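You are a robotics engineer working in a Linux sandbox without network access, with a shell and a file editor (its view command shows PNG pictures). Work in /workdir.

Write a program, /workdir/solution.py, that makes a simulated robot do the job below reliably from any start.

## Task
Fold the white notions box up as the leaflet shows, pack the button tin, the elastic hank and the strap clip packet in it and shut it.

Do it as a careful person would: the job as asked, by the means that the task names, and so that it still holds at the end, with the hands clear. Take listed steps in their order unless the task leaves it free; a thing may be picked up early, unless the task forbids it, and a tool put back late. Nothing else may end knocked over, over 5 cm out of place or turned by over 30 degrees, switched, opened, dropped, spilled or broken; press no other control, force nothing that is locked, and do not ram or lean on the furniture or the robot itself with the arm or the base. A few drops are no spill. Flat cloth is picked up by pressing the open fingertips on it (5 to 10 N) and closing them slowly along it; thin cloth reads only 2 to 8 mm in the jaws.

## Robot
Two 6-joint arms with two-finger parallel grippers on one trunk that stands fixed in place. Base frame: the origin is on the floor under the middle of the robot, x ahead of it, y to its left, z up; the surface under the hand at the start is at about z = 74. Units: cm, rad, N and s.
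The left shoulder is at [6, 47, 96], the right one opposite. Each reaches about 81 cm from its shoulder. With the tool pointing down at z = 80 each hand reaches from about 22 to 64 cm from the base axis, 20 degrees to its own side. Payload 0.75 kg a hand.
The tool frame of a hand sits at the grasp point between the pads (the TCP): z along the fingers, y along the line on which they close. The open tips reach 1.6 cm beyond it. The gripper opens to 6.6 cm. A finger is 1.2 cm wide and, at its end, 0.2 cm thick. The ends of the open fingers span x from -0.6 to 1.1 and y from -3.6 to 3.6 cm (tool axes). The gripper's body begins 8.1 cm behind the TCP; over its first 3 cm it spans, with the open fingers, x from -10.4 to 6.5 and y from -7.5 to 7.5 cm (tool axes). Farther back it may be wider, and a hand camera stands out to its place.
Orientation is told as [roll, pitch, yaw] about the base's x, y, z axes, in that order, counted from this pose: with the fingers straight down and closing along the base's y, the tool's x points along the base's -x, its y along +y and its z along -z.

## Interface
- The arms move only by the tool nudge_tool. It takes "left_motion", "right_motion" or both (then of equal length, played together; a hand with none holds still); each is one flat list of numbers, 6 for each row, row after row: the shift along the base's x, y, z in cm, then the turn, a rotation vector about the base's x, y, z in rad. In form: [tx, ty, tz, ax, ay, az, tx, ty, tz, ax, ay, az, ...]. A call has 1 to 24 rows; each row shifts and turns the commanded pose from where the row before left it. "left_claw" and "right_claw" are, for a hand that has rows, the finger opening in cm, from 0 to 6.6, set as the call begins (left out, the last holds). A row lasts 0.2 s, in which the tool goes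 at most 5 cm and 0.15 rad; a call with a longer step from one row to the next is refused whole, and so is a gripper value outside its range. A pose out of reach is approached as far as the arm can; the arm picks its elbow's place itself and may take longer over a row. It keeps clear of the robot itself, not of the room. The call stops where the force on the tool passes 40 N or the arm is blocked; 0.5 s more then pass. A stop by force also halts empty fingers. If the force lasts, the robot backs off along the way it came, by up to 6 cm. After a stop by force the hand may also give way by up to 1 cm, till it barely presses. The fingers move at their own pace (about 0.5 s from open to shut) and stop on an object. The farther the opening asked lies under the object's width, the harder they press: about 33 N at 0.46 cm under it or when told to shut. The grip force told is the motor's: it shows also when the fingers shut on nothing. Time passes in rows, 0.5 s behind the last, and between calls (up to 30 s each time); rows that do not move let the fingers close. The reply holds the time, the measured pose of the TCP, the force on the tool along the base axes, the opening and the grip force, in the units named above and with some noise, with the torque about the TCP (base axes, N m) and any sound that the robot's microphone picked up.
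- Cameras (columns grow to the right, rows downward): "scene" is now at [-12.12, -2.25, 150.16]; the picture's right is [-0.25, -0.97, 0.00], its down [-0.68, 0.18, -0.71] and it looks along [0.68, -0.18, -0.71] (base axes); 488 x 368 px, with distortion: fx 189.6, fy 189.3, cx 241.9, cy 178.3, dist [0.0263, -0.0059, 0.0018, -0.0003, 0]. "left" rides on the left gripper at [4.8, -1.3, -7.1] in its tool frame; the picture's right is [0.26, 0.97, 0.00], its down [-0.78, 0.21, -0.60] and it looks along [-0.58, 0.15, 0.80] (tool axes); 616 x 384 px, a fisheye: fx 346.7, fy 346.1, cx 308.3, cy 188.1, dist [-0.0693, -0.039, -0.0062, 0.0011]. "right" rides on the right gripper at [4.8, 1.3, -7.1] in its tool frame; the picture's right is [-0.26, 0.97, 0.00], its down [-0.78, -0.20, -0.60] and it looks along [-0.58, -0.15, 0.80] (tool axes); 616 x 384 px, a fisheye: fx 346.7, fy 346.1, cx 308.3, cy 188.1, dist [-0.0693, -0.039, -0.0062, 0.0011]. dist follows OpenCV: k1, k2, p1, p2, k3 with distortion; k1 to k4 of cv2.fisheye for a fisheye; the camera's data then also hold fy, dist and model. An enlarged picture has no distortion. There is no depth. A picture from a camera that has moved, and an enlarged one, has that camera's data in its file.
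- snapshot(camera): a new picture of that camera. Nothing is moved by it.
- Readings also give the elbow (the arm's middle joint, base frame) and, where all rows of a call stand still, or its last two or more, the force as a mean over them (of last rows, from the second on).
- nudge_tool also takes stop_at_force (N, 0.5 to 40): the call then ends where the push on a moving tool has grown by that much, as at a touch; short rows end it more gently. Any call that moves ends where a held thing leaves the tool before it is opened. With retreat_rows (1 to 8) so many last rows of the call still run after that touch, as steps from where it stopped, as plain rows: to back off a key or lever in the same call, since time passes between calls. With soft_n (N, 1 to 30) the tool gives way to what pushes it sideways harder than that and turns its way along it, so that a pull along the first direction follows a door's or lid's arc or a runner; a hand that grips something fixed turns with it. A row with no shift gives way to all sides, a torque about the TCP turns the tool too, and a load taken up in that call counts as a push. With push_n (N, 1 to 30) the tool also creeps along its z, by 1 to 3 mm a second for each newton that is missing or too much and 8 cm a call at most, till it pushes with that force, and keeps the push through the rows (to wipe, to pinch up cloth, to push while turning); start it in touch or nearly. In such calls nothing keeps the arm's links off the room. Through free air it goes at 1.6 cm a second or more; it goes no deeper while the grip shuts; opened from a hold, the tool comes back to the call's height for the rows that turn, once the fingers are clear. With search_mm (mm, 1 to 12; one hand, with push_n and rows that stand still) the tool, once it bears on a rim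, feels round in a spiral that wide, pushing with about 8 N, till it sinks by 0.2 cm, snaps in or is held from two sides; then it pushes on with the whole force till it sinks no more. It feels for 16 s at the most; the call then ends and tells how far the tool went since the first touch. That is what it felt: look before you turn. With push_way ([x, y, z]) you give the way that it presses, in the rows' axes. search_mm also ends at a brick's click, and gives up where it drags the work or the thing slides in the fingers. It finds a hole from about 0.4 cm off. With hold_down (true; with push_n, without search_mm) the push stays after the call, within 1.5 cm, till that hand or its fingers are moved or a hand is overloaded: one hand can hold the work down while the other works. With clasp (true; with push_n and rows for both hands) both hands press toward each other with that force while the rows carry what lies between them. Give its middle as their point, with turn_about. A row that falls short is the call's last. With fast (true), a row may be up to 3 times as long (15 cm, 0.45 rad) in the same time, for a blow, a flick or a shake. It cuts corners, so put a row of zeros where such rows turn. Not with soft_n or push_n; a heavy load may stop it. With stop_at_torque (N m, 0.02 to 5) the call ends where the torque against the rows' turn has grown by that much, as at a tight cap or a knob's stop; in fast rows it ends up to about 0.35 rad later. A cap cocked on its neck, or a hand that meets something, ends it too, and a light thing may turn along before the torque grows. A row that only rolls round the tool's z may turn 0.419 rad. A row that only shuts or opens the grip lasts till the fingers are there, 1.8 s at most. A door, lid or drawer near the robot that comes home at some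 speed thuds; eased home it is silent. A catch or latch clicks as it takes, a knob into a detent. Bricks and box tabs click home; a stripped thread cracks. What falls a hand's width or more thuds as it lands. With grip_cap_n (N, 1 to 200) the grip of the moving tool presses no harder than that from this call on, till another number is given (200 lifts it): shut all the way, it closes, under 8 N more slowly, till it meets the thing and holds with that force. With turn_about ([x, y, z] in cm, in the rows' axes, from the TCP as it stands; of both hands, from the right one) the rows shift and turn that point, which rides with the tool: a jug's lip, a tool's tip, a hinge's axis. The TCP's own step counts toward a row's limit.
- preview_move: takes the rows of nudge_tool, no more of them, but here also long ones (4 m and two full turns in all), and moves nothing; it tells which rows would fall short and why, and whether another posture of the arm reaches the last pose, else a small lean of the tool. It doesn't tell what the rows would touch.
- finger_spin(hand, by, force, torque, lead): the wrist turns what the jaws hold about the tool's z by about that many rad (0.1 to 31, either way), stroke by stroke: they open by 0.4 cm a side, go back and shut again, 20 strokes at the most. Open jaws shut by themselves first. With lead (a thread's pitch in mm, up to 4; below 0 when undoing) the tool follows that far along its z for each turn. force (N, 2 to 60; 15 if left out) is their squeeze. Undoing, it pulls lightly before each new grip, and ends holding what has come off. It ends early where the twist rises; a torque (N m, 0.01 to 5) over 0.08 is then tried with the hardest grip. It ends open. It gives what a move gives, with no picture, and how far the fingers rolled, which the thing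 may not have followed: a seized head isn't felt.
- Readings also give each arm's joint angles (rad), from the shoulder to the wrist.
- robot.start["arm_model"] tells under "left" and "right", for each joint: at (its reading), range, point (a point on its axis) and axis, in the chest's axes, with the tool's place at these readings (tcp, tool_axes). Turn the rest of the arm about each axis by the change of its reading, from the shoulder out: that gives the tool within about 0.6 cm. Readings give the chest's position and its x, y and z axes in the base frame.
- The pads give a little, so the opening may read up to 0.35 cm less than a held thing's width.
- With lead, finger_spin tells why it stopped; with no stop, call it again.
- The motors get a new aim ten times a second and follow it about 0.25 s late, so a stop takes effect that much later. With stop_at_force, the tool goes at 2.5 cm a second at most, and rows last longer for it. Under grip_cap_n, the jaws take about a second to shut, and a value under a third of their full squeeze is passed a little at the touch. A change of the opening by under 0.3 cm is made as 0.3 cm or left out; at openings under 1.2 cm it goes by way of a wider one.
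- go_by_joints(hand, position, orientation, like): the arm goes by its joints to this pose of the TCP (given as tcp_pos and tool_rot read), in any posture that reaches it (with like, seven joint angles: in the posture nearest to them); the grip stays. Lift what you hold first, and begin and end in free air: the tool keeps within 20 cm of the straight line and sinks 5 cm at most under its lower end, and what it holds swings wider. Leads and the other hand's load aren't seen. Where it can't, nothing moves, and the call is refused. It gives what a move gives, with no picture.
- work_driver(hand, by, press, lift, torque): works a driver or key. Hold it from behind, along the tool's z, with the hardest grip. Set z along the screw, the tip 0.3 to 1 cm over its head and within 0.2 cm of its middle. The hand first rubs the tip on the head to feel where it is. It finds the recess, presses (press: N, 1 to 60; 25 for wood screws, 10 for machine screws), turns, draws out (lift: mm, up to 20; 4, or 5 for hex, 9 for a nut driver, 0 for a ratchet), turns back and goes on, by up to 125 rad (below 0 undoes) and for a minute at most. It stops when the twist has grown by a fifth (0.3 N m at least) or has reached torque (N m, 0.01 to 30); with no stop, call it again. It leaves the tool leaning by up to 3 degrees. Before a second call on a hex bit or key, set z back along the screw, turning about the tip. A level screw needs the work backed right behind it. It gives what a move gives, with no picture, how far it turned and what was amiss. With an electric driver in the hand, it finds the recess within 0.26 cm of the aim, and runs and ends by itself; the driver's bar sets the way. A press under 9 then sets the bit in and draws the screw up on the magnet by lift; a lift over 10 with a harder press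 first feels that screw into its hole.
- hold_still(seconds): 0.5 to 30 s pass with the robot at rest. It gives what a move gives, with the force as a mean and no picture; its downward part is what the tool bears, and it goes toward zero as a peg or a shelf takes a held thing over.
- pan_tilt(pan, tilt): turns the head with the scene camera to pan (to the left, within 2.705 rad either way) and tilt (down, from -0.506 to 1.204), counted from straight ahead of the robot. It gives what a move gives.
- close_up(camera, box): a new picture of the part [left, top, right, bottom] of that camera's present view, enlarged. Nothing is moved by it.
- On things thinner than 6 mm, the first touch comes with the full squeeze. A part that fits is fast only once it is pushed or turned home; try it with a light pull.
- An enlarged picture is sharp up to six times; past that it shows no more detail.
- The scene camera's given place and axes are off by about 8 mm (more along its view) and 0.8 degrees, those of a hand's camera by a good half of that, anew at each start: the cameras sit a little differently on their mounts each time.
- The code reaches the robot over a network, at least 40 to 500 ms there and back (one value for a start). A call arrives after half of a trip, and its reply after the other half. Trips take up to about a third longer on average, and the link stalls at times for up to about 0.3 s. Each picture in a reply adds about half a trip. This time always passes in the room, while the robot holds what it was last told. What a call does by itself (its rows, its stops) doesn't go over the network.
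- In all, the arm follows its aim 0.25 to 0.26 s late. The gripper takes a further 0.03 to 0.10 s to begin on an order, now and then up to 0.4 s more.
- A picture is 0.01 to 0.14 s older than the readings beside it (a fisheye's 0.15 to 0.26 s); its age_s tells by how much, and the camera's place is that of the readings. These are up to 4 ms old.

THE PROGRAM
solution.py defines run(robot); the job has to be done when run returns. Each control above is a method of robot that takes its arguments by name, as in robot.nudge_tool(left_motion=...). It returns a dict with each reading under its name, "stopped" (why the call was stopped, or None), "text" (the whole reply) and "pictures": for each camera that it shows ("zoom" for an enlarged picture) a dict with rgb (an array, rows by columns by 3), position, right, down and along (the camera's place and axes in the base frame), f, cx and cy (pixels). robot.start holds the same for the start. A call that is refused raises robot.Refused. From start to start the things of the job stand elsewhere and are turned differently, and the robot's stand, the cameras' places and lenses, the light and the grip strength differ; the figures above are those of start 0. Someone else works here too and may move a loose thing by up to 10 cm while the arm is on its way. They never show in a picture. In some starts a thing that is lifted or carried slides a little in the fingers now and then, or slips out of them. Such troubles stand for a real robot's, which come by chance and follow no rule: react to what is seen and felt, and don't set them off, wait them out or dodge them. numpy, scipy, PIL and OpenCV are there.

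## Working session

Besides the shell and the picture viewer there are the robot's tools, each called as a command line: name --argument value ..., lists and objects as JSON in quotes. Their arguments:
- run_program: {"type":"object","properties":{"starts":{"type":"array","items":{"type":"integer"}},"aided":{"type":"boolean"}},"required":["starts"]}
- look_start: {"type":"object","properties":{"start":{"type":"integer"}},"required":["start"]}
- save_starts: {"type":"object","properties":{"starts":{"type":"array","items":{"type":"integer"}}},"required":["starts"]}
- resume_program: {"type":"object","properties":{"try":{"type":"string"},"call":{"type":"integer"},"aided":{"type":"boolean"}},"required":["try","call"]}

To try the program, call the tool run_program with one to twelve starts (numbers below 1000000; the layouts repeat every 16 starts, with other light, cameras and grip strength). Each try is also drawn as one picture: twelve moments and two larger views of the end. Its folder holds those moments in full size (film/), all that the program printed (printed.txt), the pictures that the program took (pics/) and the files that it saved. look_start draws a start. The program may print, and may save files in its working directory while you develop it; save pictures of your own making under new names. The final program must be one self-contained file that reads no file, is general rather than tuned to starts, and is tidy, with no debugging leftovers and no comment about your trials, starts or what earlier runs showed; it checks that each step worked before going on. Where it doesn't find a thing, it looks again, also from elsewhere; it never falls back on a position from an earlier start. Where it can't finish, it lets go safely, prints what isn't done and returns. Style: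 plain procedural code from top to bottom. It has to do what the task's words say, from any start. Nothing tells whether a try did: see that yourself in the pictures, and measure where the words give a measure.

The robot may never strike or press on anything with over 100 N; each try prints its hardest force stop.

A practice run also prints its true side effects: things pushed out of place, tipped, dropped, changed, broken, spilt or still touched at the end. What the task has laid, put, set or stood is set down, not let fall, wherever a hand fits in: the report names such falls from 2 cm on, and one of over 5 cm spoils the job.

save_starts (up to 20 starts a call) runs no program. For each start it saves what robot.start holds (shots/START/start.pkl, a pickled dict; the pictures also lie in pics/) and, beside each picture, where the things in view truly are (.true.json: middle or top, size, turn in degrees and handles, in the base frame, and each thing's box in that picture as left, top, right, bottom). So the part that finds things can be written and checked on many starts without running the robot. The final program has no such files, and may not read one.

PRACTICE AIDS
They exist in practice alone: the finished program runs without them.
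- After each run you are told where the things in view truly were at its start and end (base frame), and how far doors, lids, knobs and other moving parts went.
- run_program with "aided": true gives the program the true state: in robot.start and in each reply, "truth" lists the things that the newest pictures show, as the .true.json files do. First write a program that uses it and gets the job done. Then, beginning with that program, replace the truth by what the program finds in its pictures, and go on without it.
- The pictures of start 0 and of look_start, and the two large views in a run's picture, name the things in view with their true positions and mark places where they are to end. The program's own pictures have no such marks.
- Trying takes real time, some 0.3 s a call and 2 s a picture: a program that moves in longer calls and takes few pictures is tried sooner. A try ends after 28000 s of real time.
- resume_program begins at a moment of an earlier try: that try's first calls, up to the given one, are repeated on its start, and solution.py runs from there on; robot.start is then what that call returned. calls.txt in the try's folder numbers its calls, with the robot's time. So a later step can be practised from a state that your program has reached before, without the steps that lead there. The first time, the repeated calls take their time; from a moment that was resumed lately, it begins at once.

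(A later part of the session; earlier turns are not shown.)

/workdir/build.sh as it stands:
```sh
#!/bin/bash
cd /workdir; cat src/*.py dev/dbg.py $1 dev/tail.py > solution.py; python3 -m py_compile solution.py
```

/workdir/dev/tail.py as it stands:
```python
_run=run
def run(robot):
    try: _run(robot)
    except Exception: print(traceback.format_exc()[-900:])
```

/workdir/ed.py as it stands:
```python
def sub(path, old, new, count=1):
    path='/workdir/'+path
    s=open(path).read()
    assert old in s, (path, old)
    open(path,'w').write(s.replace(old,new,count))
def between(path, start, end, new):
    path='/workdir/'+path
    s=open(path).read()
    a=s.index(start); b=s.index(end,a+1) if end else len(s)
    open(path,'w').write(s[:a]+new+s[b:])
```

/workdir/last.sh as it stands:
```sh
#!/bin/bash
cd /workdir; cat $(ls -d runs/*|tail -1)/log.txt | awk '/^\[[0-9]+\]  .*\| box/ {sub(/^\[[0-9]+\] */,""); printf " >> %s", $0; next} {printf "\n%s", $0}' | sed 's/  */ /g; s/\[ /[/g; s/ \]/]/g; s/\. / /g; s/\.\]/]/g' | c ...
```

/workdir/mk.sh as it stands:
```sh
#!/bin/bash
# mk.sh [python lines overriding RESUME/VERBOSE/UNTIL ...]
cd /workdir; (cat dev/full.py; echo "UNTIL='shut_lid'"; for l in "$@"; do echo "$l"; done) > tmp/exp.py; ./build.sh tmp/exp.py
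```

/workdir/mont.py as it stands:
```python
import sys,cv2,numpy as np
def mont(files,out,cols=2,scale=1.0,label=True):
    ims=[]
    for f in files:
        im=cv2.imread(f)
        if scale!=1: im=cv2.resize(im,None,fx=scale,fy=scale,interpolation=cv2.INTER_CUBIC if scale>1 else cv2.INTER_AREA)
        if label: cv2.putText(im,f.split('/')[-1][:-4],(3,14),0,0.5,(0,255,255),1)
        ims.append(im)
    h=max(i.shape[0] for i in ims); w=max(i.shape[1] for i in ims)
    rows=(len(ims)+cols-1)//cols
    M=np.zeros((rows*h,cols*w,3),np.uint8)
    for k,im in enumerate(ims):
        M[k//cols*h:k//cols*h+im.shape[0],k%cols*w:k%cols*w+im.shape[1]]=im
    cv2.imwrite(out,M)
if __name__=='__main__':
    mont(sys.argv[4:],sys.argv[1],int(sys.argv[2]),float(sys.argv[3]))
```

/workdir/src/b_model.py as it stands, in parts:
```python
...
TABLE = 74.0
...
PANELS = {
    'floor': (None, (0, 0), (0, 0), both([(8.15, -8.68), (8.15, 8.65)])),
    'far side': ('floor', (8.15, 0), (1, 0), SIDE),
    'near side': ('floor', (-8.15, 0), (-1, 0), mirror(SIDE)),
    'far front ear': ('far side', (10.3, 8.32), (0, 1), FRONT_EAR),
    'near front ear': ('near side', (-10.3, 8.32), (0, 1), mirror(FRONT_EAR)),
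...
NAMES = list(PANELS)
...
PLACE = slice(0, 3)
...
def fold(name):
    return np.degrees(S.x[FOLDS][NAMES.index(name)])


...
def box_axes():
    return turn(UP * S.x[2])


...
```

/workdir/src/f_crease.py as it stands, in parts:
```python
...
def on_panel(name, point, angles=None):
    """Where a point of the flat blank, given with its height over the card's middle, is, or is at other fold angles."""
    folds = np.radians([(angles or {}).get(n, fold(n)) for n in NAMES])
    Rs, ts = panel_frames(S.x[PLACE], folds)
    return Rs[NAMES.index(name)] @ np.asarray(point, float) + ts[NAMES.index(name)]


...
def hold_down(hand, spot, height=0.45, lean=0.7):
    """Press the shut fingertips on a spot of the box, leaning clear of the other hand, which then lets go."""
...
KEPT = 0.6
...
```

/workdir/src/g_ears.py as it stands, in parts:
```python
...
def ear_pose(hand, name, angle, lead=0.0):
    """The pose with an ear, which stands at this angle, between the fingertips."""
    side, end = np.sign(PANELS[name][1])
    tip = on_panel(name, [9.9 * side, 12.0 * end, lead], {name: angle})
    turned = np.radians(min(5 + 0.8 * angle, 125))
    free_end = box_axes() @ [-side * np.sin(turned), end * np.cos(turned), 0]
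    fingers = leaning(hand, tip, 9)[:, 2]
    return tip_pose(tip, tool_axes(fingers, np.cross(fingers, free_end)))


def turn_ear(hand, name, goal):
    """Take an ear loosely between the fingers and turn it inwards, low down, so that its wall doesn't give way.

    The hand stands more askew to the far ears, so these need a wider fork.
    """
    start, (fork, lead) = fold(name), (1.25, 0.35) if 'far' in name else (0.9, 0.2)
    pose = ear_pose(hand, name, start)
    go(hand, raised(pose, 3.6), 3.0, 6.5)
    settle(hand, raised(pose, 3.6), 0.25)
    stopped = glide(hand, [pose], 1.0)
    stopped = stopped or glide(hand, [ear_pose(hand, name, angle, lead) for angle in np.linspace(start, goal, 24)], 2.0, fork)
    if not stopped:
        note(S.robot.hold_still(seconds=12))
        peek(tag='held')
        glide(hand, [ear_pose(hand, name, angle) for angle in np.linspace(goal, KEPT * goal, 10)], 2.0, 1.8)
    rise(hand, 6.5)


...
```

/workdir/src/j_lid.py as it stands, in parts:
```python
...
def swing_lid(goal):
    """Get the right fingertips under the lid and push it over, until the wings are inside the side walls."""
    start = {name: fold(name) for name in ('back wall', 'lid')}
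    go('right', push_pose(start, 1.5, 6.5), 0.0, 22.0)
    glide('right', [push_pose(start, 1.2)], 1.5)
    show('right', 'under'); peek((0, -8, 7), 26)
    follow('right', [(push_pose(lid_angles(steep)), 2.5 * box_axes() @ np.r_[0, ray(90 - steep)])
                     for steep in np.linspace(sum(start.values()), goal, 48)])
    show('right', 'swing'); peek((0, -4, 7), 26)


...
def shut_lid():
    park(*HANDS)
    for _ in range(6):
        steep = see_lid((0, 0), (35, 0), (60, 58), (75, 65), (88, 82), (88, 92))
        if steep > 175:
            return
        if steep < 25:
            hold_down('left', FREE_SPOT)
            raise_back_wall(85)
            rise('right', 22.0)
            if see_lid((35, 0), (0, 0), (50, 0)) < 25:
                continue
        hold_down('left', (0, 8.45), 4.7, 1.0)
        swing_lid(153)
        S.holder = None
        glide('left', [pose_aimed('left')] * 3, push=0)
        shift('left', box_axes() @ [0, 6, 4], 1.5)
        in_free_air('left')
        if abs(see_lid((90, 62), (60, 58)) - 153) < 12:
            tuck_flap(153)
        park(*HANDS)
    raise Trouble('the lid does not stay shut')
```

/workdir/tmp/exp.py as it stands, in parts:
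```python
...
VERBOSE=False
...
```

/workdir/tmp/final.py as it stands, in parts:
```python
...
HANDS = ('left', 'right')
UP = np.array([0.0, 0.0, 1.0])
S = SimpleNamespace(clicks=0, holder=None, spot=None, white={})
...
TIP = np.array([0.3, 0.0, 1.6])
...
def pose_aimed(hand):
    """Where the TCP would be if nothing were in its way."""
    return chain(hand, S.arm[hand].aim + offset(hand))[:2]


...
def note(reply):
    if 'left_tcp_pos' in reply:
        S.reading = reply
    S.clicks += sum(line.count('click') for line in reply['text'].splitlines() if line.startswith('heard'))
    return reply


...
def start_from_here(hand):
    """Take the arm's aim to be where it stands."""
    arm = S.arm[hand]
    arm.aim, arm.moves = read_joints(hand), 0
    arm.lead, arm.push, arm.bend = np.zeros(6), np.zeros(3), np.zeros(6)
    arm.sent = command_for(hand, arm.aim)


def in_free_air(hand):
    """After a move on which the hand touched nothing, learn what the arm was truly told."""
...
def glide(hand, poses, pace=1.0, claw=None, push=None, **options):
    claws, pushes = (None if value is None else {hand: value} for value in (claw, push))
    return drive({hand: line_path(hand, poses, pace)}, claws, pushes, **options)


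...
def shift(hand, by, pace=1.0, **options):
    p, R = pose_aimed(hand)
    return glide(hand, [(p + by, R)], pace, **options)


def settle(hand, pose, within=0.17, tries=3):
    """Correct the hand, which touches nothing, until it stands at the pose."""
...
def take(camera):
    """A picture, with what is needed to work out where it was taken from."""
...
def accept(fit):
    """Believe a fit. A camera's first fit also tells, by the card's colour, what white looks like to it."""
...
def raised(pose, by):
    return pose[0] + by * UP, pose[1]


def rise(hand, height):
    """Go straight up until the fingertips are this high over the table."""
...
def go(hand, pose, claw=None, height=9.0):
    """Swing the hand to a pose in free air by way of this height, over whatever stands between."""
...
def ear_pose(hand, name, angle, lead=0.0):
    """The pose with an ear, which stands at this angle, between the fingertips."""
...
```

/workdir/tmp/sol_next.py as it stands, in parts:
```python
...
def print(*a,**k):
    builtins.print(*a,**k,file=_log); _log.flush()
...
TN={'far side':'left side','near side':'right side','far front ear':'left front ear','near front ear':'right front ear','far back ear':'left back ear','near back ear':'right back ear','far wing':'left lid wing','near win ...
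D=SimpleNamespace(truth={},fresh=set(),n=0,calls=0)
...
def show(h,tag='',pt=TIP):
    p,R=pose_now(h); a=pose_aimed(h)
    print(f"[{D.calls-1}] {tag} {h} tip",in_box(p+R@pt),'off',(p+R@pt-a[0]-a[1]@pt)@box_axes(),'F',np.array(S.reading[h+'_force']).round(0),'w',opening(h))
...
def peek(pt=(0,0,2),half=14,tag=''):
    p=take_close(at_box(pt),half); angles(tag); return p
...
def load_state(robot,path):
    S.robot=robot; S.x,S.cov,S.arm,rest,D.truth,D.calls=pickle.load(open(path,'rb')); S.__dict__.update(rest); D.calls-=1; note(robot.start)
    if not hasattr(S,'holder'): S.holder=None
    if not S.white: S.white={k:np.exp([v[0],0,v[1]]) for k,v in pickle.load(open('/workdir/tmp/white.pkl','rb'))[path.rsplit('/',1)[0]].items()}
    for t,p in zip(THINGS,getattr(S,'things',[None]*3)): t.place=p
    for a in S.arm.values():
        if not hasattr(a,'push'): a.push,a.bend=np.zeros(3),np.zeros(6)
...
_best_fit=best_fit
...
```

View /workdir/tmp/m.png

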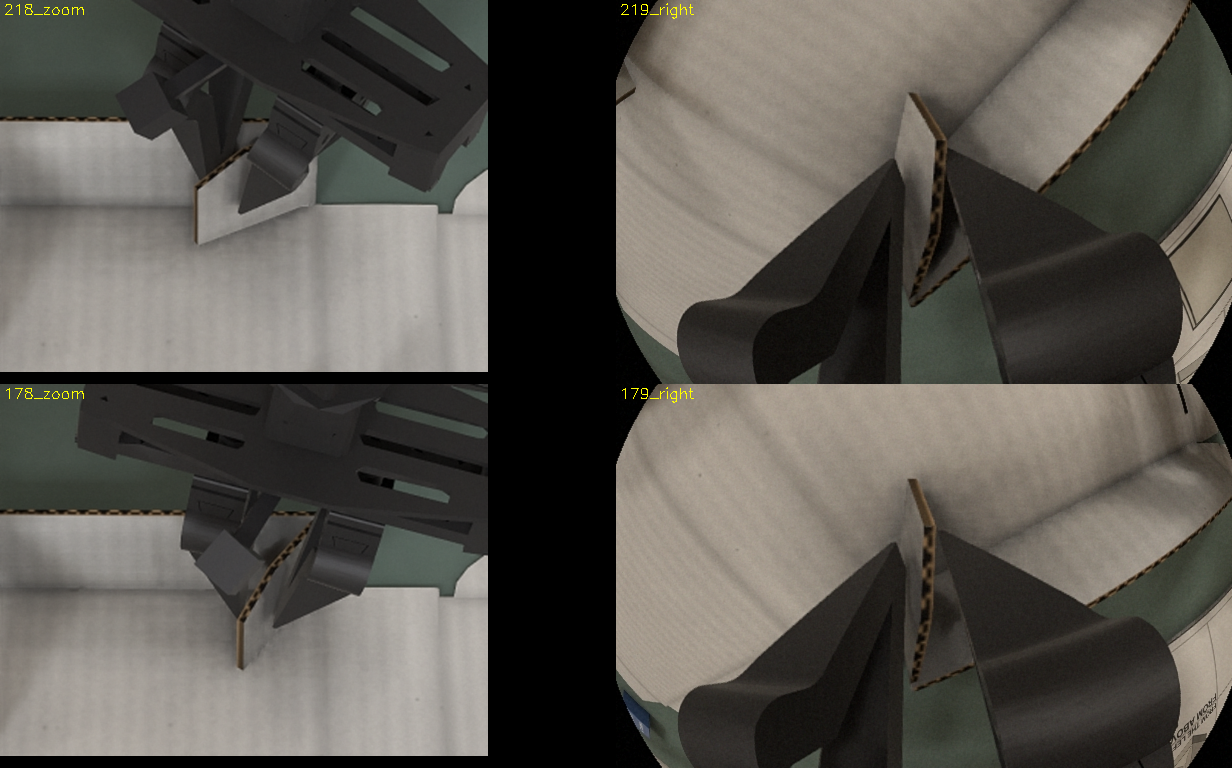

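```bash
cd /workdir && sed -n '/=== fold_ears/,/=== set_sides/p' runs/097_start56/log.txt | grep -E "fit" | cut -c1-150; sed -n '160,180p' runs/097_start56/calls.txt | tr '\n' ';'
```

```text
[117] fit  left share 0.91 n 384 sur 1.5 place [38.26  3.67] -1.5 FS=88 NS=88 FFE=-12 NFE=-12 FBE=-11 NBE=-12
[127] fit  left share 0.92 n 200 sur 1.2 place [38.36  3.6 ] -1.3 FS=87 NS=79 FFE=-12 NFE=88 FBE=-11 NBE=-12
[130] fit  left share 0.98 n 253 sur 1.2 place [38.3   3.84] -1.5 FS=87 NS=79 FFE=-12 NFE=88 FBE=-13 NBE=-12
[140] fit  left share 0.94 n 108 sur 0.7 place [38.41  3.66] -1.2 FS=82 NS=79 FFE=90 NFE=88 FBE=-13 NBE=-12
[154] fit  scene share 0.94 n 341 sur 0.3 place [38.42  3.58] -1.4 FS=82 NS=79 FFE=90 NFE=87 FBE=-13 NBE=-13
[154] fit  right share 0.75 n 161 sur 0.9 place [38.49  3.39] -1.5 FS=82 NS=78 FFE=90 NFE=87 FBE=-12 NBE=-12
[164] fit  right share 0.84 n 155 sur 0.7 place [38.42  3.53] -1.3 FS=83 NS=81 FFE=90 NFE=87 FBE=-12 NBE=88
[167] fit  right share 0.82 n 151 sur 0.6 place [38.53  3.59] -1.2 FS=82 NS=82 FFE=90 NFE=87 FBE=-12 NBE=87
[177] fit  right share 0.98 n 110 sur 2.2 place [39.06  3.91] 3.2 FS=88 NS=82 FFE=90 NFE=87 FBE=74 NBE=88
[187] fit  right share 0.98 n 117 sur 1.9 place [39.29  4.07] 4.6 FS=75 NS=82 FFE=90 NFE=87 FBE=93 NBE=88
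160 319.4 s nudge_tool;161 320.4 s nudge_tool;162 322.0 s nudge_tool;163 323.0 s nudge_tool;164 323.2 s snapshot;165 327.5 s nudge_tool;166 328.4 s nudge_tool;167 328.5 s snapshot;168 331.1 s nudge_tool;169 332.0 s nudge_tool;170 333.4 s nudge_tool;171 339.5 s nudge_tool;172 352.1 s hold_still;173 354.8 s nudge_tool;174 356.0 s nudge_tool;175 357.1 s nudge_tool;176 357.9 s nudge_tool;177 358.0 s snapshot;178 359.8 s nudge_tool;179 360.7 s nudge_tool;180 362.1 s nudge_tool;
```

```bash
cd /workdir && cat > dev/e213.py <<'E'
def run(robot):
    load_state(robot,'/workdir/runs/097_start56/fold_ears_113.pkl')
    S.x[PLACE]=38.53,3.59,np.radians(-1.2)
    for h in HANDS: start_from_here(h); show(h,f'g {S.reading[h+"_grasp_force"]} M {S.reading[h+"_moment"]}')
    take('scene'); peek((7,-6,2),9); take('right'); take('left')
    for n in NAMES[1:7]: print(D.truth.get('B '+TN.get(n,n)))
E
./build.sh dev/e213.py
```

```text
(no output)
```

resume_program --try "097_start56" --call 171 --aided true

```text
start 56: the program ran to its end; ended at 340 s after 4 calls; force stops 0; side effects: notions box is still touched; notions box left back ear is still touched; notions box left front ear is still touched; picture: runs/100_start56/film.png
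truly, at the start (base frame, cm): white notions box middle [42.9, -2.4, 74.1], turned 178.0 degrees; button tin middle [33.9, 27.8, 75.0], turned -95.0 degrees; white notions box inside top [42.9, -2.5, 74.3], turned 178.0 degrees; elastic hank middle [48.0, 32.0, 74.9], turned -64.0 degrees; strap clip packet middle [39.6, -43.8, 75.0], turned -92.0 degrees; white notions box right front ear middle [33.0, 9.1, 74.1], turned to -0.0 degrees (shut 90.0, open 0.0); white notions box right back ear middle [32.2, -12.7, 74.1], turned to 0.0 degrees (shut 90.0, open 0.0); white notions box right side middle [32.6, -2.0, 74.1], turned to 0.0 degrees (shut 90.0, open 0.0); white notions box inner wall middle [43.5, 13.4, 74.1], turned to 0.0 degrees (shut 90.0, open 0.0); white notions box wall top middle [43.4, 10.9, 74.1], turned to -0.0 degrees (shut 90.0, open 0.0); white notions box front wall middle [43.3, 8.5, 74.1], turned to -0.0 degrees (shut 90.0, open 0.0); white notions box right lid wing middle [32.7, -23.4, 74.1], turned to 0.0 degrees (shut 90.0, open 0.0); white notions box back wall middle [42.4, -13.2, 74.1], turned to -0.0 degrees (shut 90.0, open 0.0); white notions box lid middle [42.0, -23.5, 74.1], turned to 0.0 degrees (shut 90.0, open 0.0); white notions box left front ear middle [53.6, 8.3, 74.1], turned to -0.0 degrees (shut 90.0, open 0.0); white notions box left back ear middle [52.7, -13.5, 74.1], turned to 0.0 degrees (shut 90.0, open 0.0)
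truly, at the end (base frame, cm): white notions box middle [38.9, 3.7, 74.1], turned -176.0 degrees; button tin middle [33.9, 27.8, 75.0], turned -95.0 degrees; white notions box inside top [38.9, 3.5, 74.3], turned -176.0 degrees; elastic hank middle [48.0, 32.0, 74.9], turned -64.0 degrees; strap clip packet middle [39.6, -43.8, 75.0], turned -92.0 degrees; white notions box left back ear middle [45.6, -2.7, 76.3], turned to 129.9 degrees (shut 90.0, open 0.0); white notions box front wall middle [38.2, 14.5, 74.2], turned to 0.8 degrees (shut 90.0, open 0.0); white notions box left front ear middle [43.8, 12.4, 76.4], turned to 88.5 degrees (shut 90.0, open 0.0); white notions box left side middle [47.1, 4.2, 76.3], turned to 88.6 degrees (shut 90.0, open 0.0); white notions box right front ear middle [32.5, 11.8, 76.7], turned to 85.3 degrees (shut 90.0, open 0.0); white notions box back wall middle [39.5, -7.1, 74.2], turned to 0.3 degrees (shut 90.0, open 0.0); white notions box wall top middle [38.0, 17.0, 74.2], turned to 0.3 degrees (shut 90.0, open 0.0); white notions box right side middle [30.4, 3.1, 76.3], turned to 81.6 degrees (shut 90.0, open 0.0); white notions box inner wall middle [37.9, 19.4, 74.3], turned to -0.0 degrees (shut 90.0, open 0.0); white notions box right back ear middle [33.4, -5.2, 76.6], turned to 85.5 degrees (shut 90.0, open 0.0); white notions box left lid wing middle [49.5, -17.1, 74.2], turned to 1.1 degrees (shut 90.0, open 0.0)
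truly, parts that move: white notions box right front ear turns from 90 (shut) to 0 (open) degrees: -0 at the start, -27.9 to 143.5 on the way, 85.3 at the end; white notions box right back ear turns from 90 (shut) to 0 (open) degrees: 0 at the start, -27.9 to 143.8 on the way, 85.5 at the end; white notions box right side turns from 90 (shut) to 0 (open) degrees: 0 at the start, 0 to 146.2 on the way, 81.6 at the end; white notions box inner wall turns from 90 (shut) to 0 (open) degrees: 0 at the start, 0 to 0 on the way, -0 at the end; white notions box wall top turns from 90 (shut) to 0 (open) degrees: -0 at the start, -0 to 0.5 on the way, 0.3 at the end; white notions box front wall turns from 90 (shut) to 0 (open) degrees: -0 at the start, -0.1 to 2.3 on the way, 0.8 at the end; white notions box right lid wing turns from 90 (shut) to 0 (open) degrees: 0 at the start, 0 to 0.1 on the way, 0.1 at the end; white notions box back wall turns from 90 (shut) to 0 (open) degrees: -0 at the start, -0.1 to 13.7 on the way, 0.3 at the end
```

```bash
cd /workdir && ./last.sh 300; P=$(ls -d runs/* | grep -E "/[0-9]{3}_" | sort | tail -1)/pics; ls $P | grep png; python3 mont.py tmp/m.png 2 1.0 $P/*zoom.png $P/*right.png $P/*left.png
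```

```text
[113] g 0.0 M [0.05, -0.28, 0.49] left tip [0.21 4.5 0.15] off [-0 -0 -0] F [1 0 29] w 0.0
[113] g 0.1 M [-0.12, -0.02, 0.04] right tip [6.68 -4.87 2.01] off [0 0 0] F [-8 -9 3] w 1.22 >> FS=89 NS=82 FFE=88 NFE=85 FBE=130 NBE=86 | box [38.9, 3.7] 4 
{'name': 'white notions box left side', 'centre': [47.1, 4.2, 76.3], 'moves': 'turns', 'axis': [0.06, -1.0, 0.0], 'pivot': [47.0, 4.2, 74.1], 'now': 88.6, 'shut_open': [90.0, 0.0]}
{'name': 'white notions box right side', 'centre': [30.4, 3.1, 76.3], 'moves': 'turns', 'axis': [-0.06, 1.0, 0.0], 'pivot': [30.7, 3.2, 74.1], 'now': 81.6, 'shut_open': [90.0, 0.0]}
{'name': 'white notions box left front ear', 'centre': [43.8, 12.4, 76.4], 'handles': [[41.7, 12.3, 75.5]], 'moves': 'turns', 'axis': [0.03, 0.0, 1.0], 'pivot': [46.5, 12.5, 76.4], 'now': 88.5, 'shut_open': [90.0, 0.0]}
{'name': 'white notions box right front ear', 'centre': [32.5, 11.8, 76.7], 'handles': [[34.7, 12.1, 76.6]], 'moves': 'turns', 'axis': [0.15, 0.01, -0.99], 'pivot': [29.9, 11.4, 76.3], 'now': 85.3, 'shut_open': [90.0, 0.0]}
{'name': 'white notions box left back ear', 'centre': [45.6, -2.7, 76.3], 'handles': [[44.1, -1.6, 75.5]], 'moves': 'turns', 'axis': [-0.03, 0.0, -1.0], 'pivot': [47.6, -4.1, 76.4], 'now': 129.9, 'shut_open': [90.0, 0.0]}
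{'name': 'white notions box right back ear', 'centre': [33.4, -5.2, 76.6], 'handles': [[35.2, -5.2, 76.5]], 'moves': 'turns', 'axis': [-0.15, -0.01, 0.99], 'pivot': [30.9, -5.2, 76.3], 'now': 85.5, 'shut_open': [90.0, 0.0]}

208_scene.png
209_zoom.png
210_right.png
211_left.png
```

View /workdir/tmp/m.png

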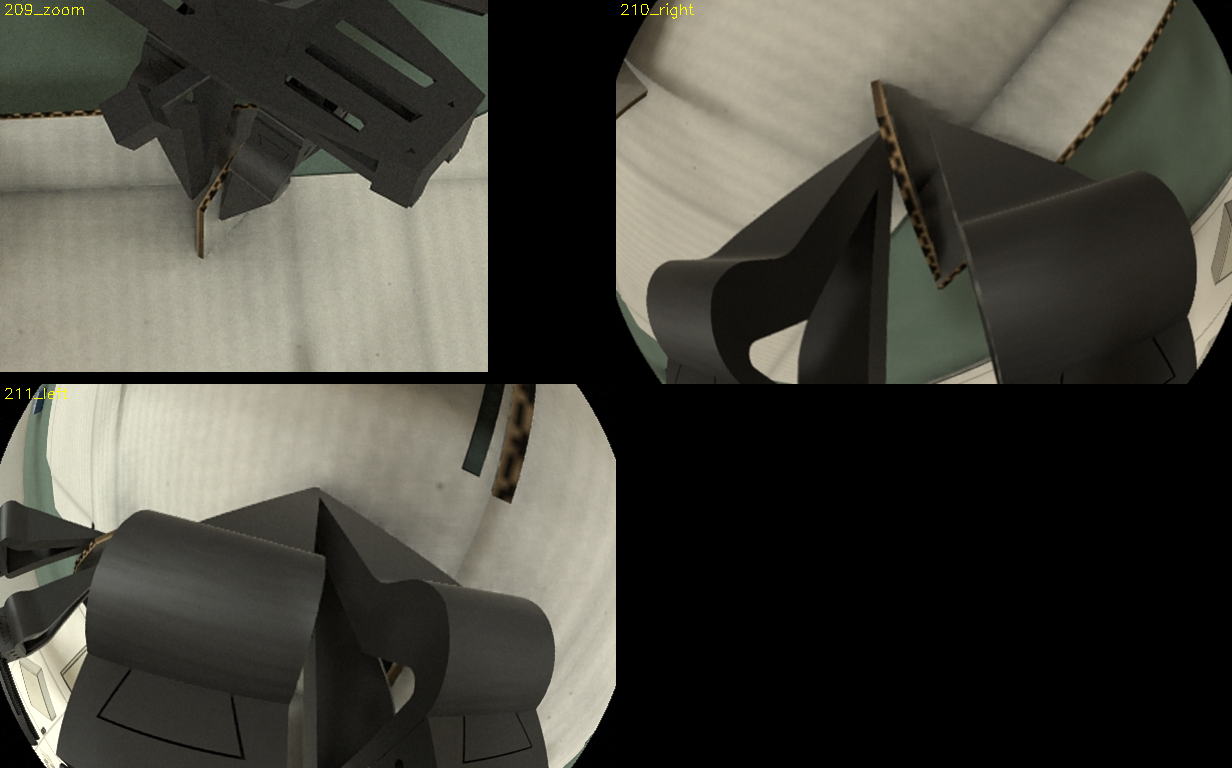

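```bash
cd /workdir && cat > dev/e214.py <<'E'
MODE=0
def load_fit(robot,run,state,call):
    load_state(robot,f'/workdir/runs/{run}/{state}.pkl')
    picture,(S.x,S.cov),S.arm,names,_,_=pickle.load(open(f'/workdir/runs/{run}/fit_{call:03d}.pkl','rb'))
    D.calls=call+1
    accept(_best_fit(picture,names))
def turn_ear(hand, name, goal):
    start, (fork, lead) = fold(name), (1.25, 0.35) if 'far' in name else (0.9, 0.2)
    def P(angle,lead=0.0):
        p,R=ear_pose(hand,name,angle,lead)
        if MODE: p=p+(TABLE+np.interp(angle,[-10,150],[1.45,2.3])-(p+R@TIP)[2])*UP
        return p,R
    pose = P(start)
    go(hand, raised(pose, 3.8), 3.0, 6.5)
    settle(hand, raised(pose, 3.8), 0.25)
    stopped = glide(hand, [pose], 1.0)
    stopped = stopped or glide(hand, [P(angle, lead) for angle in np.linspace(start, goal, 24)], 2.0, fork)
    show(hand,f'{name} g {S.reading[hand+"_grasp_force"]}'); show(S.holder)
    peek((7,6*PANELS[name][2][1],2),9)
    if not stopped:
        note(S.robot.hold_still(seconds=12))
        glide(hand, [P(angle) for angle in np.linspace(goal, KEPT * goal, 10)], 2.0, 1.8)
    rise(hand, 6.5)
    peek((7,6*PANELS[name][2][1],2),9)
def run(robot):
    D.only=['FS','FFE','FBE']
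    load_fit(robot,'097_start56','fold_ears_113',167); S.holder,S.spot='left',(0,4)
    turn_ear('right','far back ear',149)
E
./build.sh dev/e214.py; cat last.sh
```

```text
#!/bin/bash
cd /workdir; cat $(ls -d runs/*|tail -1)/log.txt | awk '/^\[[0-9]+\]  .*\| box/ {sub(/^\[[0-9]+\] */,""); printf " >> %s", $0; next} {printf "\n%s", $0}' | sed 's/  */ /g; s/\[ /[/g; s/ \]/]/g; s/\. / /g; s/\.\]/]/g' | cut -c1-${1:-200}; echo
```

resume_program --try "097_start56" --call 167 --aided true

```text
start 56: the program ran to its end; ended at 357 s after 9 calls; force stops 0; side effects: notions box is still touched; picture: runs/101_start56/film.png
truly, at the start (base frame, cm): white notions box middle [42.9, -2.4, 74.1], turned 178.0 degrees; button tin middle [33.9, 27.8, 75.0], turned -95.0 degrees; white notions box inside top [42.9, -2.5, 74.3], turned 178.0 degrees; elastic hank middle [48.0, 32.0, 74.9], turned -64.0 degrees; strap clip packet middle [39.6, -43.8, 75.0], turned -92.0 degrees; white notions box right front ear middle [33.0, 9.1, 74.1], turned to -0.0 degrees (shut 90.0, open 0.0); white notions box right back ear middle [32.2, -12.7, 74.1], turned to 0.0 degrees (shut 90.0, open 0.0); white notions box right side middle [32.6, -2.0, 74.1], turned to 0.0 degrees (shut 90.0, open 0.0); white notions box inner wall middle [43.5, 13.4, 74.1], turned to 0.0 degrees (shut 90.0, open 0.0); white notions box wall top middle [43.4, 10.9, 74.1], turned to -0.0 degrees (shut 90.0, open 0.0); white notions box front wall middle [43.3, 8.5, 74.1], turned to -0.0 degrees (shut 90.0, open 0.0); white notions box right lid wing middle [32.7, -23.4, 74.1], turned to 0.0 degrees (shut 90.0, open 0.0); white notions box back wall middle [42.4, -13.2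, 74.1], turned to -0.0 degrees (shut 90.0, open 0.0); white notions box lid middle [42.0, -23.5, 74.1], turned to 0.0 degrees (shut 90.0, open 0.0); white notions box left front ear middle [53.6, 8.3, 74.1], turned to -0.0 degrees (shut 90.0, open 0.0); white notions box left back ear middle [52.7, -13.5, 74.1], turned to 0.0 degrees (shut 90.0, open 0.0)
truly, at the end (base frame, cm): white notions box middle [38.2, 3.4, 74.1], turned 179.0 degrees; button tin middle [33.9, 27.8, 75.0], turned -95.0 degrees; white notions box inside top [38.2, 3.3, 74.3], turned 179.0 degrees; elastic hank middle [48.0, 32.0, 74.9], turned -64.0 degrees; strap clip packet middle [39.6, -43.8, 75.0], turned -92.0 degrees; white notions box left back ear middle [44.3, -4.9, 76.7], turned to 90.7 degrees (shut 90.0, open 0.0); white notions box front wall middle [38.4, 14.3, 74.2], turned to 0.1 degrees (shut 90.0, open 0.0); white notions box left front ear middle [44.3, 11.7, 76.8], turned to 88.6 degrees (shut 90.0, open 0.0); white notions box right front ear middle [32.6, 12.1, 76.7], turned to 85.4 degrees (shut 90.0, open 0.0); white notions box wall top middle [38.4, 16.7, 74.2], turned to 0.3 degrees (shut 90.0, open 0.0); white notions box left side middle [46.8, 3.3, 76.3], turned to 78.2 degrees (shut 90.0, open 0.0); white notions box back wall middle [38.1, -7.4, 74.2], turned to 0.2 degrees (shut 90.0, open 0.0); white notions box right side middle [29.8, 3.6, 76.3], turned to 81.6 degrees (shut 90.0, open 0.0); white notions box inner wall middle [38.5, 19.2, 74.2], turned to -0.0 degrees (shut 90.0, open 0.0); white notions box right back ear middle [32.1, -5.0, 76.6], turned to 85.6 degrees (shut 90.0, open 0.0); white notions box lid middle [37.9, -17.7, 74.2], turned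 to -0.3 degrees (shut 90.0, open 0.0)
truly, parts that move: white notions box right front ear turns from 90 (shut) to 0 (open) degrees: -0 at the start, -27.9 to 143.5 on the way, 85.4 at the end; white notions box right back ear turns from 90 (shut) to 0 (open) degrees: 0 at the start, -27.9 to 143.8 on the way, 85.6 at the end; white notions box right side turns from 90 (shut) to 0 (open) degrees: 0 at the start, 0 to 146.2 on the way, 81.6 at the end; white notions box inner wall turns from 90 (shut) to 0 (open) degrees: 0 at the start, 0 to 0 on the way, -0 at the end; white notions box wall top turns from 90 (shut) to 0 (open) degrees: -0 at the start, -0 to 0.5 on the way, 0.3 at the end; white notions box front wall turns from 90 (shut) to 0 (open) degrees: -0 at the start, -0.1 to 2.3 on the way, 0.1 at the end; white notions box right lid wing turns from 90 (shut) to 0 (open) degrees: 0 at the start, 0 to 0.1 on the way, 0.1 at the end; white notions box back wall turns from 90 (shut) to 0 (open) degrees: -0 at the start, -0.1 to 13.7 on the way, 0.2 at the end
```

```bash
cd /workdir && ./last.sh 300; sed -i 's/^MODE=0/MODE=1/' dev/e214.py; ./build.sh dev/e214.py
```

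```text
[167] fit right share 0.82 n 151 sur 0.6 place [38.53 3.59] -1.2 FS=82 FFE=90 FBE=-12 >> true FS=82 FFE=89 FBE=-13 | box [38.2, 3.4] -1 
[171] far back ear g 2.1 right tip [6.94 -5.13 2.12] off [0.12 -0.12 0.02] F [-10 -12 6] w 1.31
[171] left tip [-0.08 4.3 0.14] off [0.03 0.22 -0.32] F [3 -2 28] w 0.0 >> FS=80 FFE=89 FBE=152 | box [38.2, 3.4] -1 >> FS=78 FFE=89 FBE=91 | box [38.2, 3.4] -1 
```

resume_program --try "097_start56" --call 167 --aided true

```text
start 56: the program ran to its end; ended at 356 s after 9 calls; force stops 0; side effects: notions box is still touched; picture: runs/102_start56/film.png
truly, at the start (base frame, cm): white notions box middle [42.9, -2.4, 74.1], turned 178.0 degrees; button tin middle [33.9, 27.8, 75.0], turned -95.0 degrees; white notions box inside top [42.9, -2.5, 74.3], turned 178.0 degrees; elastic hank middle [48.0, 32.0, 74.9], turned -64.0 degrees; strap clip packet middle [39.6, -43.8, 75.0], turned -92.0 degrees; white notions box right front ear middle [33.0, 9.1, 74.1], turned to -0.0 degrees (shut 90.0, open 0.0); white notions box right back ear middle [32.2, -12.7, 74.1], turned to 0.0 degrees (shut 90.0, open 0.0); white notions box right side middle [32.6, -2.0, 74.1], turned to 0.0 degrees (shut 90.0, open 0.0); white notions box inner wall middle [43.5, 13.4, 74.1], turned to 0.0 degrees (shut 90.0, open 0.0); white notions box wall top middle [43.4, 10.9, 74.1], turned to -0.0 degrees (shut 90.0, open 0.0); white notions box front wall middle [43.3, 8.5, 74.1], turned to -0.0 degrees (shut 90.0, open 0.0); white notions box right lid wing middle [32.7, -23.4, 74.1], turned to 0.0 degrees (shut 90.0, open 0.0); white notions box back wall middle [42.4, -13.2, 74.1], turned to -0.0 degrees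 (shut 90.0, open 0.0); white notions box lid middle [42.0, -23.5, 74.1], turned to 0.0 degrees (shut 90.0, open 0.0); white notions box left front ear middle [53.6, 8.3, 74.1], turned to -0.0 degrees (shut 90.0, open 0.0); white notions box left back ear middle [52.7, -13.5, 74.1], turned to 0.0 degrees (shut 90.0, open 0.0)
truly, at the end (base frame, cm): white notions box middle [38.2, 3.4, 74.1], turned 179.0 degrees; button tin middle [33.9, 27.8, 75.0], turned -95.0 degrees; white notions box inside top [38.2, 3.2, 74.3], turned 179.0 degrees; elastic hank middle [48.0, 32.0, 74.9], turned -64.0 degrees; strap clip packet middle [39.6, -43.8, 75.0], turned -92.0 degrees; white notions box left back ear middle [44.2, -5.0, 76.7], turned to 90.0 degrees (shut 90.0, open 0.0); white notions box front wall middle [38.4, 14.2, 74.2], turned to 0.1 degrees (shut 90.0, open 0.0); white notions box left front ear middle [44.3, 11.7, 76.8], turned to 88.6 degrees (shut 90.0, open 0.0); white notions box right front ear middle [32.6, 12.1, 76.7], turned to 85.4 degrees (shut 90.0, open 0.0); white notions box wall top middle [38.4, 16.7, 74.2], turned to 0.3 degrees (shut 90.0, open 0.0); white notions box left side middle [46.8, 3.3, 76.3], turned to 78.6 degrees (shut 90.0, open 0.0); white notions box back wall middle [38.0, -7.4, 74.2], turned to 0.2 degrees (shut 90.0, open 0.0); white notions box right side middle [29.7, 3.6, 76.3], turned to 81.6 degrees (shut 90.0, open 0.0); white notions box inner wall middle [38.5, 19.2, 74.2], turned to -0.0 degrees (shut 90.0, open 0.0); white notions box right back ear middle [32.0, -5.0, 76.6], turned to 85.6 degrees (shut 90.0, open 0.0); white notions box lid middle [37.9, -17.7, 74.2], turned to -0.3 degrees (shut 90.0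, open 0.0)
truly, parts that move: white notions box right front ear turns from 90 (shut) to 0 (open) degrees: -0 at the start, -0 to 85.4 on the way, 85.4 at the end; white notions box right back ear turns from 90 (shut) to 0 (open) degrees: 0 at the start, 0 to 85.6 on the way, 85.6 at the end; white notions box right side turns from 90 (shut) to 0 (open) degrees: 0 at the start, 0 to 81.6 on the way, 81.6 at the end; white notions box inner wall turns from 90 (shut) to 0 (open) degrees: 0 at the start, 0 to 0 on the way, -0 at the end; white notions box wall top turns from 90 (shut) to 0 (open) degrees: -0 at the start, -0 to 0.3 on the way, 0.3 at the end; white notions box front wall turns from 90 (shut) to 0 (open) degrees: -0 at the start, -0 to 0.1 on the way, 0.1 at the end; white notions box right lid wing turns from 90 (shut) to 0 (open) degrees: 0 at the start, 0 to 0 on the way, 0 at the end; white notions box back wall turns from 90 (shut) to 0 (open) degrees: -0 at the start, -0 to 0.3 on the way, 0.2 at the end
```

```bash
cd /workdir && ./last.sh 300
```

```text
[167] fit right share 0.82 n 151 sur 0.6 place [38.53 3.59] -1.2 FS=82 FFE=90 FBE=-12 >> true FS=82 FFE=89 FBE=-13 | box [38.2, 3.4] -1 
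[171] far back ear g 2.2 right tip [6.8 -5.19 1.99] off [-0.02 -0.19 -0.3] F [-10 -12 3] w 1.31
[171] left tip [-0.1 4.29 0.13] off [0.01 0.21 -0.32] F [2 -2 28] w 0.0 >> FS=80 FFE=89 FBE=149 | box [38.2, 3.4] -1 >> FS=79 FFE=89 FBE=90 | box [38.2, 3.4] -1 
```

```bash
cd /workdir && cat > tmp/edit.py <<'E'
from ed import *
sub('src/g_ears.py', '''    """The pose with an ear, which stands at this angle, between the fingertips."""
    side, end = np.sign(PANELS[name][1])
    tip = on_panel(name, [9.9 * side, 12.0 * end, lead], {name: angle})
''', '''    """The pose with an ear, which stands at this angle, between the fingertips.

    An arm that pushes away from the robot dips; so that it doesn't press a far ear on the floor, it climbs as it turns.
    """
    side, end = np.sign(PANELS[name][1])
    tip = on_panel(name, [9.9 * side, 12.0 * end, lead], {name: angle})
    if side > 0:
        tip[2] = TABLE + np.interp(angle, [-10, 150], [1.4, 2.45])
''')
sub('src/g_ears.py', '''    go(hand, raised(pose, 3.6), 3.0, 6.5)
    settle(hand, raised(pose, 3.6), 0.25)''', '''    go(hand, raised(pose, 3.8), 3.0, 6.5)
    settle(hand, raised(pose, 3.8), 0.25)''')
sub('src/j_lid.py', '''        hold_down('left', (0, 8.45), 4.7, 1.0)
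        swing_lid(153)
        S.holder = None
        glide('left', [pose_aimed('left')] * 3, push=0)
        shift('left', box_axes() @ [0, 6, 4], 1.5)
        in_free_air('left')
''', '''        swing_lid(153)
''')
sub('src/j_lid.py', '''    """Get the right fingertips under the lid and push it over, until the wings are inside the side walls."""
    start = {name: fold(name) for name in ('back wall', 'lid')}
''', '''    """Get the right fingertips under the lid and push it over, until the wings are inside the side walls.

    The left hand holds the front wall down with the back of a finger, as its sharp tip would dig into the fold.
    """
    start = {name: fold(name) for name in ('back wall', 'lid')}
    hold_down('left', (0, 6.7), 4.45, 1.15)
    show('left', 'holds'); peek((0, 8, 5), 9)
''')
sub('src/j_lid.py', '''    show('right', 'swing'); peek((0, -4, 7), 26)
''', '''    show('right', 'swing'); show('left', 'holds'); peek((0, 6, 7), 12); take('left') if VERBOSE else None
    S.holder = None
    glide('left', [pose_aimed('left')] * 3, push=0)
    shift('left', box_axes() @ [0, 6, 4.5], 1.5)
    in_free_air('left')
''')
E
PYTHONPATH=. python3 tmp/edit.py && ./mk.sh "RESUME=('097_start50','shut_lid_515')" "VERBOSE=True"; sed -i 's#cat $(ls -d runs/\*|tail -1)#cat $(ls -dt runs/*|head -1)#' last.sh
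```

```text
(no output)
```

resume_program --try "097_start50" --call 515 --aided true

```text
start 50: the program ran to its end; ended at 1110 s after 81 calls; force stops 3, the hardest at 43 N; side effects: none; picture: runs/103_start50/film.png
truly, at the start (base frame, cm): white notions box middle [42.1, -0.1, 74.1], turned 155.0 degrees; button tin middle [33.1, 35.6, 75.0], turned -61.0 degrees; white notions box inside top [42.0, -0.2, 74.3], turned 155.0 degrees; elastic hank middle [45.1, 32.5, 74.9], turned -96.0 degrees; strap clip packet middle [40.7, -38.5, 75.0], turned -81.0 degrees; white notions box right back ear middle [28.2, -5.5, 74.1], turned to 0.0 degrees (shut 90.0, open 0.0); white notions box right side middle [32.7, 4.3, 74.1], turned to 0.0 degrees (shut 90.0, open 0.0); white notions box back wall middle [37.5, -9.9, 74.1], turned to -0.0 degrees (shut 90.0, open 0.0); white notions box right lid wing middle [24.6, -15.5, 74.1], turned to 0.0 degrees (shut 90.0, open 0.0); white notions box lid middle [33.2, -19.2, 74.1], turned to 0.0 degrees (shut 90.0, open 0.0); white notions box left back ear middle [46.9, -14.2, 74.1], turned to 0.0 degrees (shut 90.0, open 0.0); white notions box right front ear middle [37.4, 14.3, 74.1], turned to -0.0 degrees (shut 90.0, open 0.0); white notions box left lid wing middle [41.5, -23.4, 74.1], turned to 0.0 degrees (shut 90.0, open 0.0); white notions box lid flap middle [29.0, -28.1, 74.1], turned to 0.0 degrees (shut 90.0, open 0.0); white notions box left side middle [51.4, -4.4, 74.1], turned to 0.0 degrees (shut 90.0, open 0.0); white notions box front wall middle [46.7, 9.8, 74.1], turned to -0.0 degrees (shut 90.0, open 0.0)
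truly, at the end (base frame, cm): white notions box middle [39.1, 4.6, 74.1], turned 172.0 degrees; button tin middle [36.4, 7.9, 75.3], turned -62.0 degrees; white notions box inside top [39.1, 4.4, 74.3], turned 172.0 degrees; elastic hank middle [42.8, 5.7, 75.2], turned -97.0 degrees; strap clip packet middle [36.1, 1.4, 75.3], turned -7.0 degrees; white notions box right front ear middle [34.9, 13.6, 76.3], turned to 89.5 degrees (shut 90.0, open 0.0); white notions box wall top middle [40.3, 12.8, 78.4], turned to 94.9 degrees (shut 90.0, open 0.0); white notions box front wall middle [40.3, 13.2, 76.3], turned to 89.3 degrees (shut 90.0, open 0.0); white notions box inner wall middle [40.2, 12.5, 76.3], turned to 84.1 degrees (shut 90.0, open 0.0); white notions box lid flap middle [40.2, 12.0, 76.5], turned to 85.9 degrees (shut 90.0, open 0.0); white notions box right side middle [31.0, 5.7, 76.3], turned to 89.8 degrees (shut 90.0, open 0.0); white notions box right lid wing middle [31.4, 5.2, 76.7], turned to 89.5 degrees (shut 90.0, open 0.0); white notions box lid middle [39.0, 3.9, 78.3], turned to 93.6 degrees (shut 90.0, open 0.0); white notions box right back ear middle [32.3, -2.9, 76.3], turned to 89.3 degrees (shut 90.0, open 0.0); white notions box back wall middle [37.9, -4.1, 76.3], turned to 87.2 degrees (shut 90.0, open 0.0); white notions box left back ear middle [43.6, -4.5, 76.3], turned to 89.4 degrees (shut 90.0, open 0.0)
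truly, parts that move: white notions box right back ear turns from 90 (shut) to 0 (open) degrees: 0 at the start, -21.5 to 140.9 on the way, 89.3 at the end; white notions box right side turns from 90 (shut) to 0 (open) degrees: 0 at the start, 0 to 143.7 on the way, 89.8 at the end; white notions box back wall turns from 90 (shut) to 0 (open) degrees: -0 at the start, -0.2 to 90.6 on the way, 87.2 at the end; white notions box right lid wing turns from 90 (shut) to 0 (open) degrees: 0 at the start, 0 to 159.6 on the way, 89.5 at the end; white notions box lid turns from 90 (shut) to 0 (open) degrees: 0 at the start, -0.4 to 93.6 on the way, 93.6 at the end; white notions box left back ear turns from 90 (shut) to 0 (open) degrees: 0 at the start, -27.9 to 150.7 on the way, 89.4 at the end; white notions box right front ear turns from 90 (shut) to 0 (open) degrees: -0 at the start, -21.6 to 144.4 on the way, 89.5 at the end; white notions box left lid wing turns from 90 (shut) to 0 (open) degrees: 0 at the start, 0 to 172 on the way, 103.1 at the end
```

```bash
cd /workdir && ./last.sh 230 | sed -E 's/(FS|NS|FFE|NFE|FBE|NBE)=[0-9]+\??//g; s/  +/ /g' | grep -v POOR; ls runs/103_start50/pics | grep png | tr '\n' ' '
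```

```text
=== shut_lid at call 515 t 970
[519] fit scene share 0.75 n 375 sur 0.4 place [39.71 3.58] -7.6 FW=96 WT=85 IW=98 fwing=104 nwing=97 flap=75 >> true FW=89 WT=80 IW=98 fwing=103 nw
[519] fit scene share 0.78 n 386 sur 0.9 place [39.7 3.58] -7.6 FW=96 WT=85 IW=98 fwing=104 nwing=97 flap=75 >> true FW=89 WT=80 IW=98 fwing=103 nwi
[529] pinched right tip [-7.61 -19.51 1.81] off [-0.11 -0.02 -0.13] F [-5 -6 3] w 0.23 >> FW=89? WT=80 IW=98 fwing=103? nwing=91 flap=75 | box [39.6, 3.5] -8 
[531] up right tip [-7.64 -8.25 10.84] off [-0.15 0.18 -0.15] F [-10 -19 -3] w 0.25 >> FW=89? WT=80? IW=98 BW=79 lid=2 fwing=103 nwing=90 flap=75 | box [39.5, 3.6] -8 
[534] down right tip [-7.83 -15.2 8.79] off [-0.33 0.25 0.01] F [5 13 -4] w 0.25 >> FW=89? WT=80 IW=98 BW=40 lid=3 fwing=103? nwing=90 flap=75 | box [39.5, 3.6] -8 
[541] fit scene share 0.72 n 303 sur 1.8 place [39.65 3.78] -8.0 FW=96 WT=85 IW=98 BW=34 fwing=103 nwing=93 flap=77 >> true FW=89 WT=80 IW=98 BW=35 l
[541] fit scene share 0.76 n 318 sur 1.1 place [39.65 3.77] -8.0 FW=96 WT=86 IW=98 BW=35 fwing=103 nwing=93 flap=77 >> true FW=89 WT=80 IW=98 BW=35 l
[549] holds left tip [-0.2 6.8 3.93] off [-0.2 0.1 -0.52] F [0 -3 27] w 0.0 >> FW=89 WT=90 IW=89 BW=35? lid=3? fwing=103? nwing=90 flap=75 | box [39.5, 3.6] -8 
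[554] under right tip [0.1 -23.26 8.68] off [0.1 -0.23 0.08] F [-4 -2 4] w 0.0 >> FW=89 WT=95 IW=84 BW=35? fwing=103 nwing=90 flap=75 | box [39.5, 3.7] -8 
[557] swing right tip [0.22 -1.75 8.35] off [0.22 -0.26 -0.16] F [-4 -7 5] w 0.0
[557] holds left tip [-0.24 6.82 3.83] off [-0.24 0.12 -0.62] F [1 -2 29] w 0.0 >> FW=89 WT=95 IW=84 BW=91 lid=61 fwing=103 nwing=90 flap=75 | box [39.5, 3.7] -8 
[564] fit scene share 0.72 n 165 sur 1.0 place [39.58 3.92] -8.1 FW=95 WT=86 IW=98 BW=92 lid=61 fwing=103 nwing=93 flap=76 >> true FW=89 WT=95 IW=8
[564] fit scene share 0.73 n 167 sur 1.1 place [39.51 3.91] -8.0 FW=95 WT=86 IW=98 BW=91 lid=61 fwing=103 nwing=93 flap=76 >> true FW=89 WT=95 IW=8
[568] on lid left tip [-0.15 6.53 10.24] off [-0.15 -0.1 -0.16] F [10 -12 -2] w 4.58 >> FW=89 WT=95 IW=84 BW=91 lid=65 fwing=103 nwing=90 flap=75 | box [39.5, 3.9] -8 
[573] backed right tip [-0.02 -9.26 2.21] off [-0.02 0.04 0.01] F [-7 -7 3] w 0.0 >> FW=89 WT=95 IW=84 BW=91 lid=72 fwing=103 nwing=90? flap=75 | box [39.5, 3.9] -8 
[575] tucked left tip [0.28 4.75 7.66] off [0.28 0.1 -0.04] F [-2 13 5] w 4.72
[575] tucked right tip [0.06 -8.89 2.31] off [0.06 0.41 0.11] F [-1 -9 -6] w 0.0 >> FW=89 WT=95 IW=84 BW=91 lid=72 fwing=103 nwing=90? flap=123 | box [39.6, 4.0] -9 
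[577] down left tip [0.12 4.87 5.69] off [0.12 -0.13 0.23] F [11 0 -0] w 4.69 >> FW=89 WT=95 IW=84 BW=91 lid=79 fwing=103 nwing=90? flap=126 | box [39.5, 4.1] -8 
[579] open left tip [-0.38 4.67 5.72] off [-0.38 -0.71 0.18] F [-6 5 4] w 5.46 >> FW=89 WT=95 IW=84 BW=90 lid=78 fwing=103 nwing=90? flap=123 | box [39.1, 4.3] -8 
[581] open left tip [-0.49 5.57 5.41] off [-0.49 -0.19 -0.2] F [-2 0 4] w 5.98 >> FW=89 WT=95 IW=84 BW=91 lid=81 fwing=103 nwing=90? flap=95 | box [39.1, 4.5] -8 
[583] open left tip [-0.12 6.11 5.59] off [-0.12 0.03 -0.21] F [-8 8 2] w 6.58 >> FW=89 WT=95 IW=84 BW=89 lid=83 fwing=103 nwing=90? flap=93 | box [39.1, 4.6] -8 
[587] flush left tip [-0.28 6.41 4.41] off [-0.28 0.22 -0.65] F [3 -3 11] w 6.57 >> FW=89 WT=95 IW=84 BW=89 lid=94 fwing=103 nwing=90? flap=86 | box [39.1, 4.6] -8 
[595] fit scene share 0.72 n 178 sur 1.2 place [39.15 4.67] -7.8 FW=95 WT=85 IW=98 BW=91 lid=89 fwing=103 nwing=93 flap=76 >> true FW=89 WT=95 IW=84
[595] fit scene share 0.70 n 157 sur 2.0 place [39.1 4.57] -7.7 FW=95 WT=86 IW=98 BW=93 lid=91 fwing=103 nwing=93 flap=76 >> true FW=89 WT=95 IW=84 
=== end at call 595 t 1104
[596] END FW=89 WT=95 IW=84 BW=87 lid=94 fwing=103? nwing=90 flap=86 | box [39.1, 4.6] -8 
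 true button tin [-3.13 2.89] -62.0 75.3 0 believed [-2.73 1.95]
 true elastic hank [3.51 1.6] -97.0 75.2 0 believed [4.14 0.42]
 true strap clip packet [-2.53 -3.59] -7.0 75.3 0 believed [-2.34 -4.36]

571_zoom.png 572_scene.png 573_zoom.png 584_zoom.png 586_zoom.png 589_zoom.png 593_zoom.png 594_scene.png 595_zoom.png 604_zoom.png 609_zoom.png 612_zoom.png 613_left.png 616_zoom.png 617_scene.png 618_zoom.png 623_zoom.png 628_zoom.png 630_zoom.png 632_zoom.png 634_zoom.png 636_zoom.png 638_zoom.png 642_zoom.png 647_zoom.png 648_scene.png 649_zoom.png 650_zoom.png 
```

```bash
cd /workdir && P=runs/103_start50/pics; python3 mont.py tmp/m.png 2 1.0 $P/604_zoom.png $P/612_zoom.png $P/647_zoom.png $P/650_zoom.png
```

```text
(no output)
```

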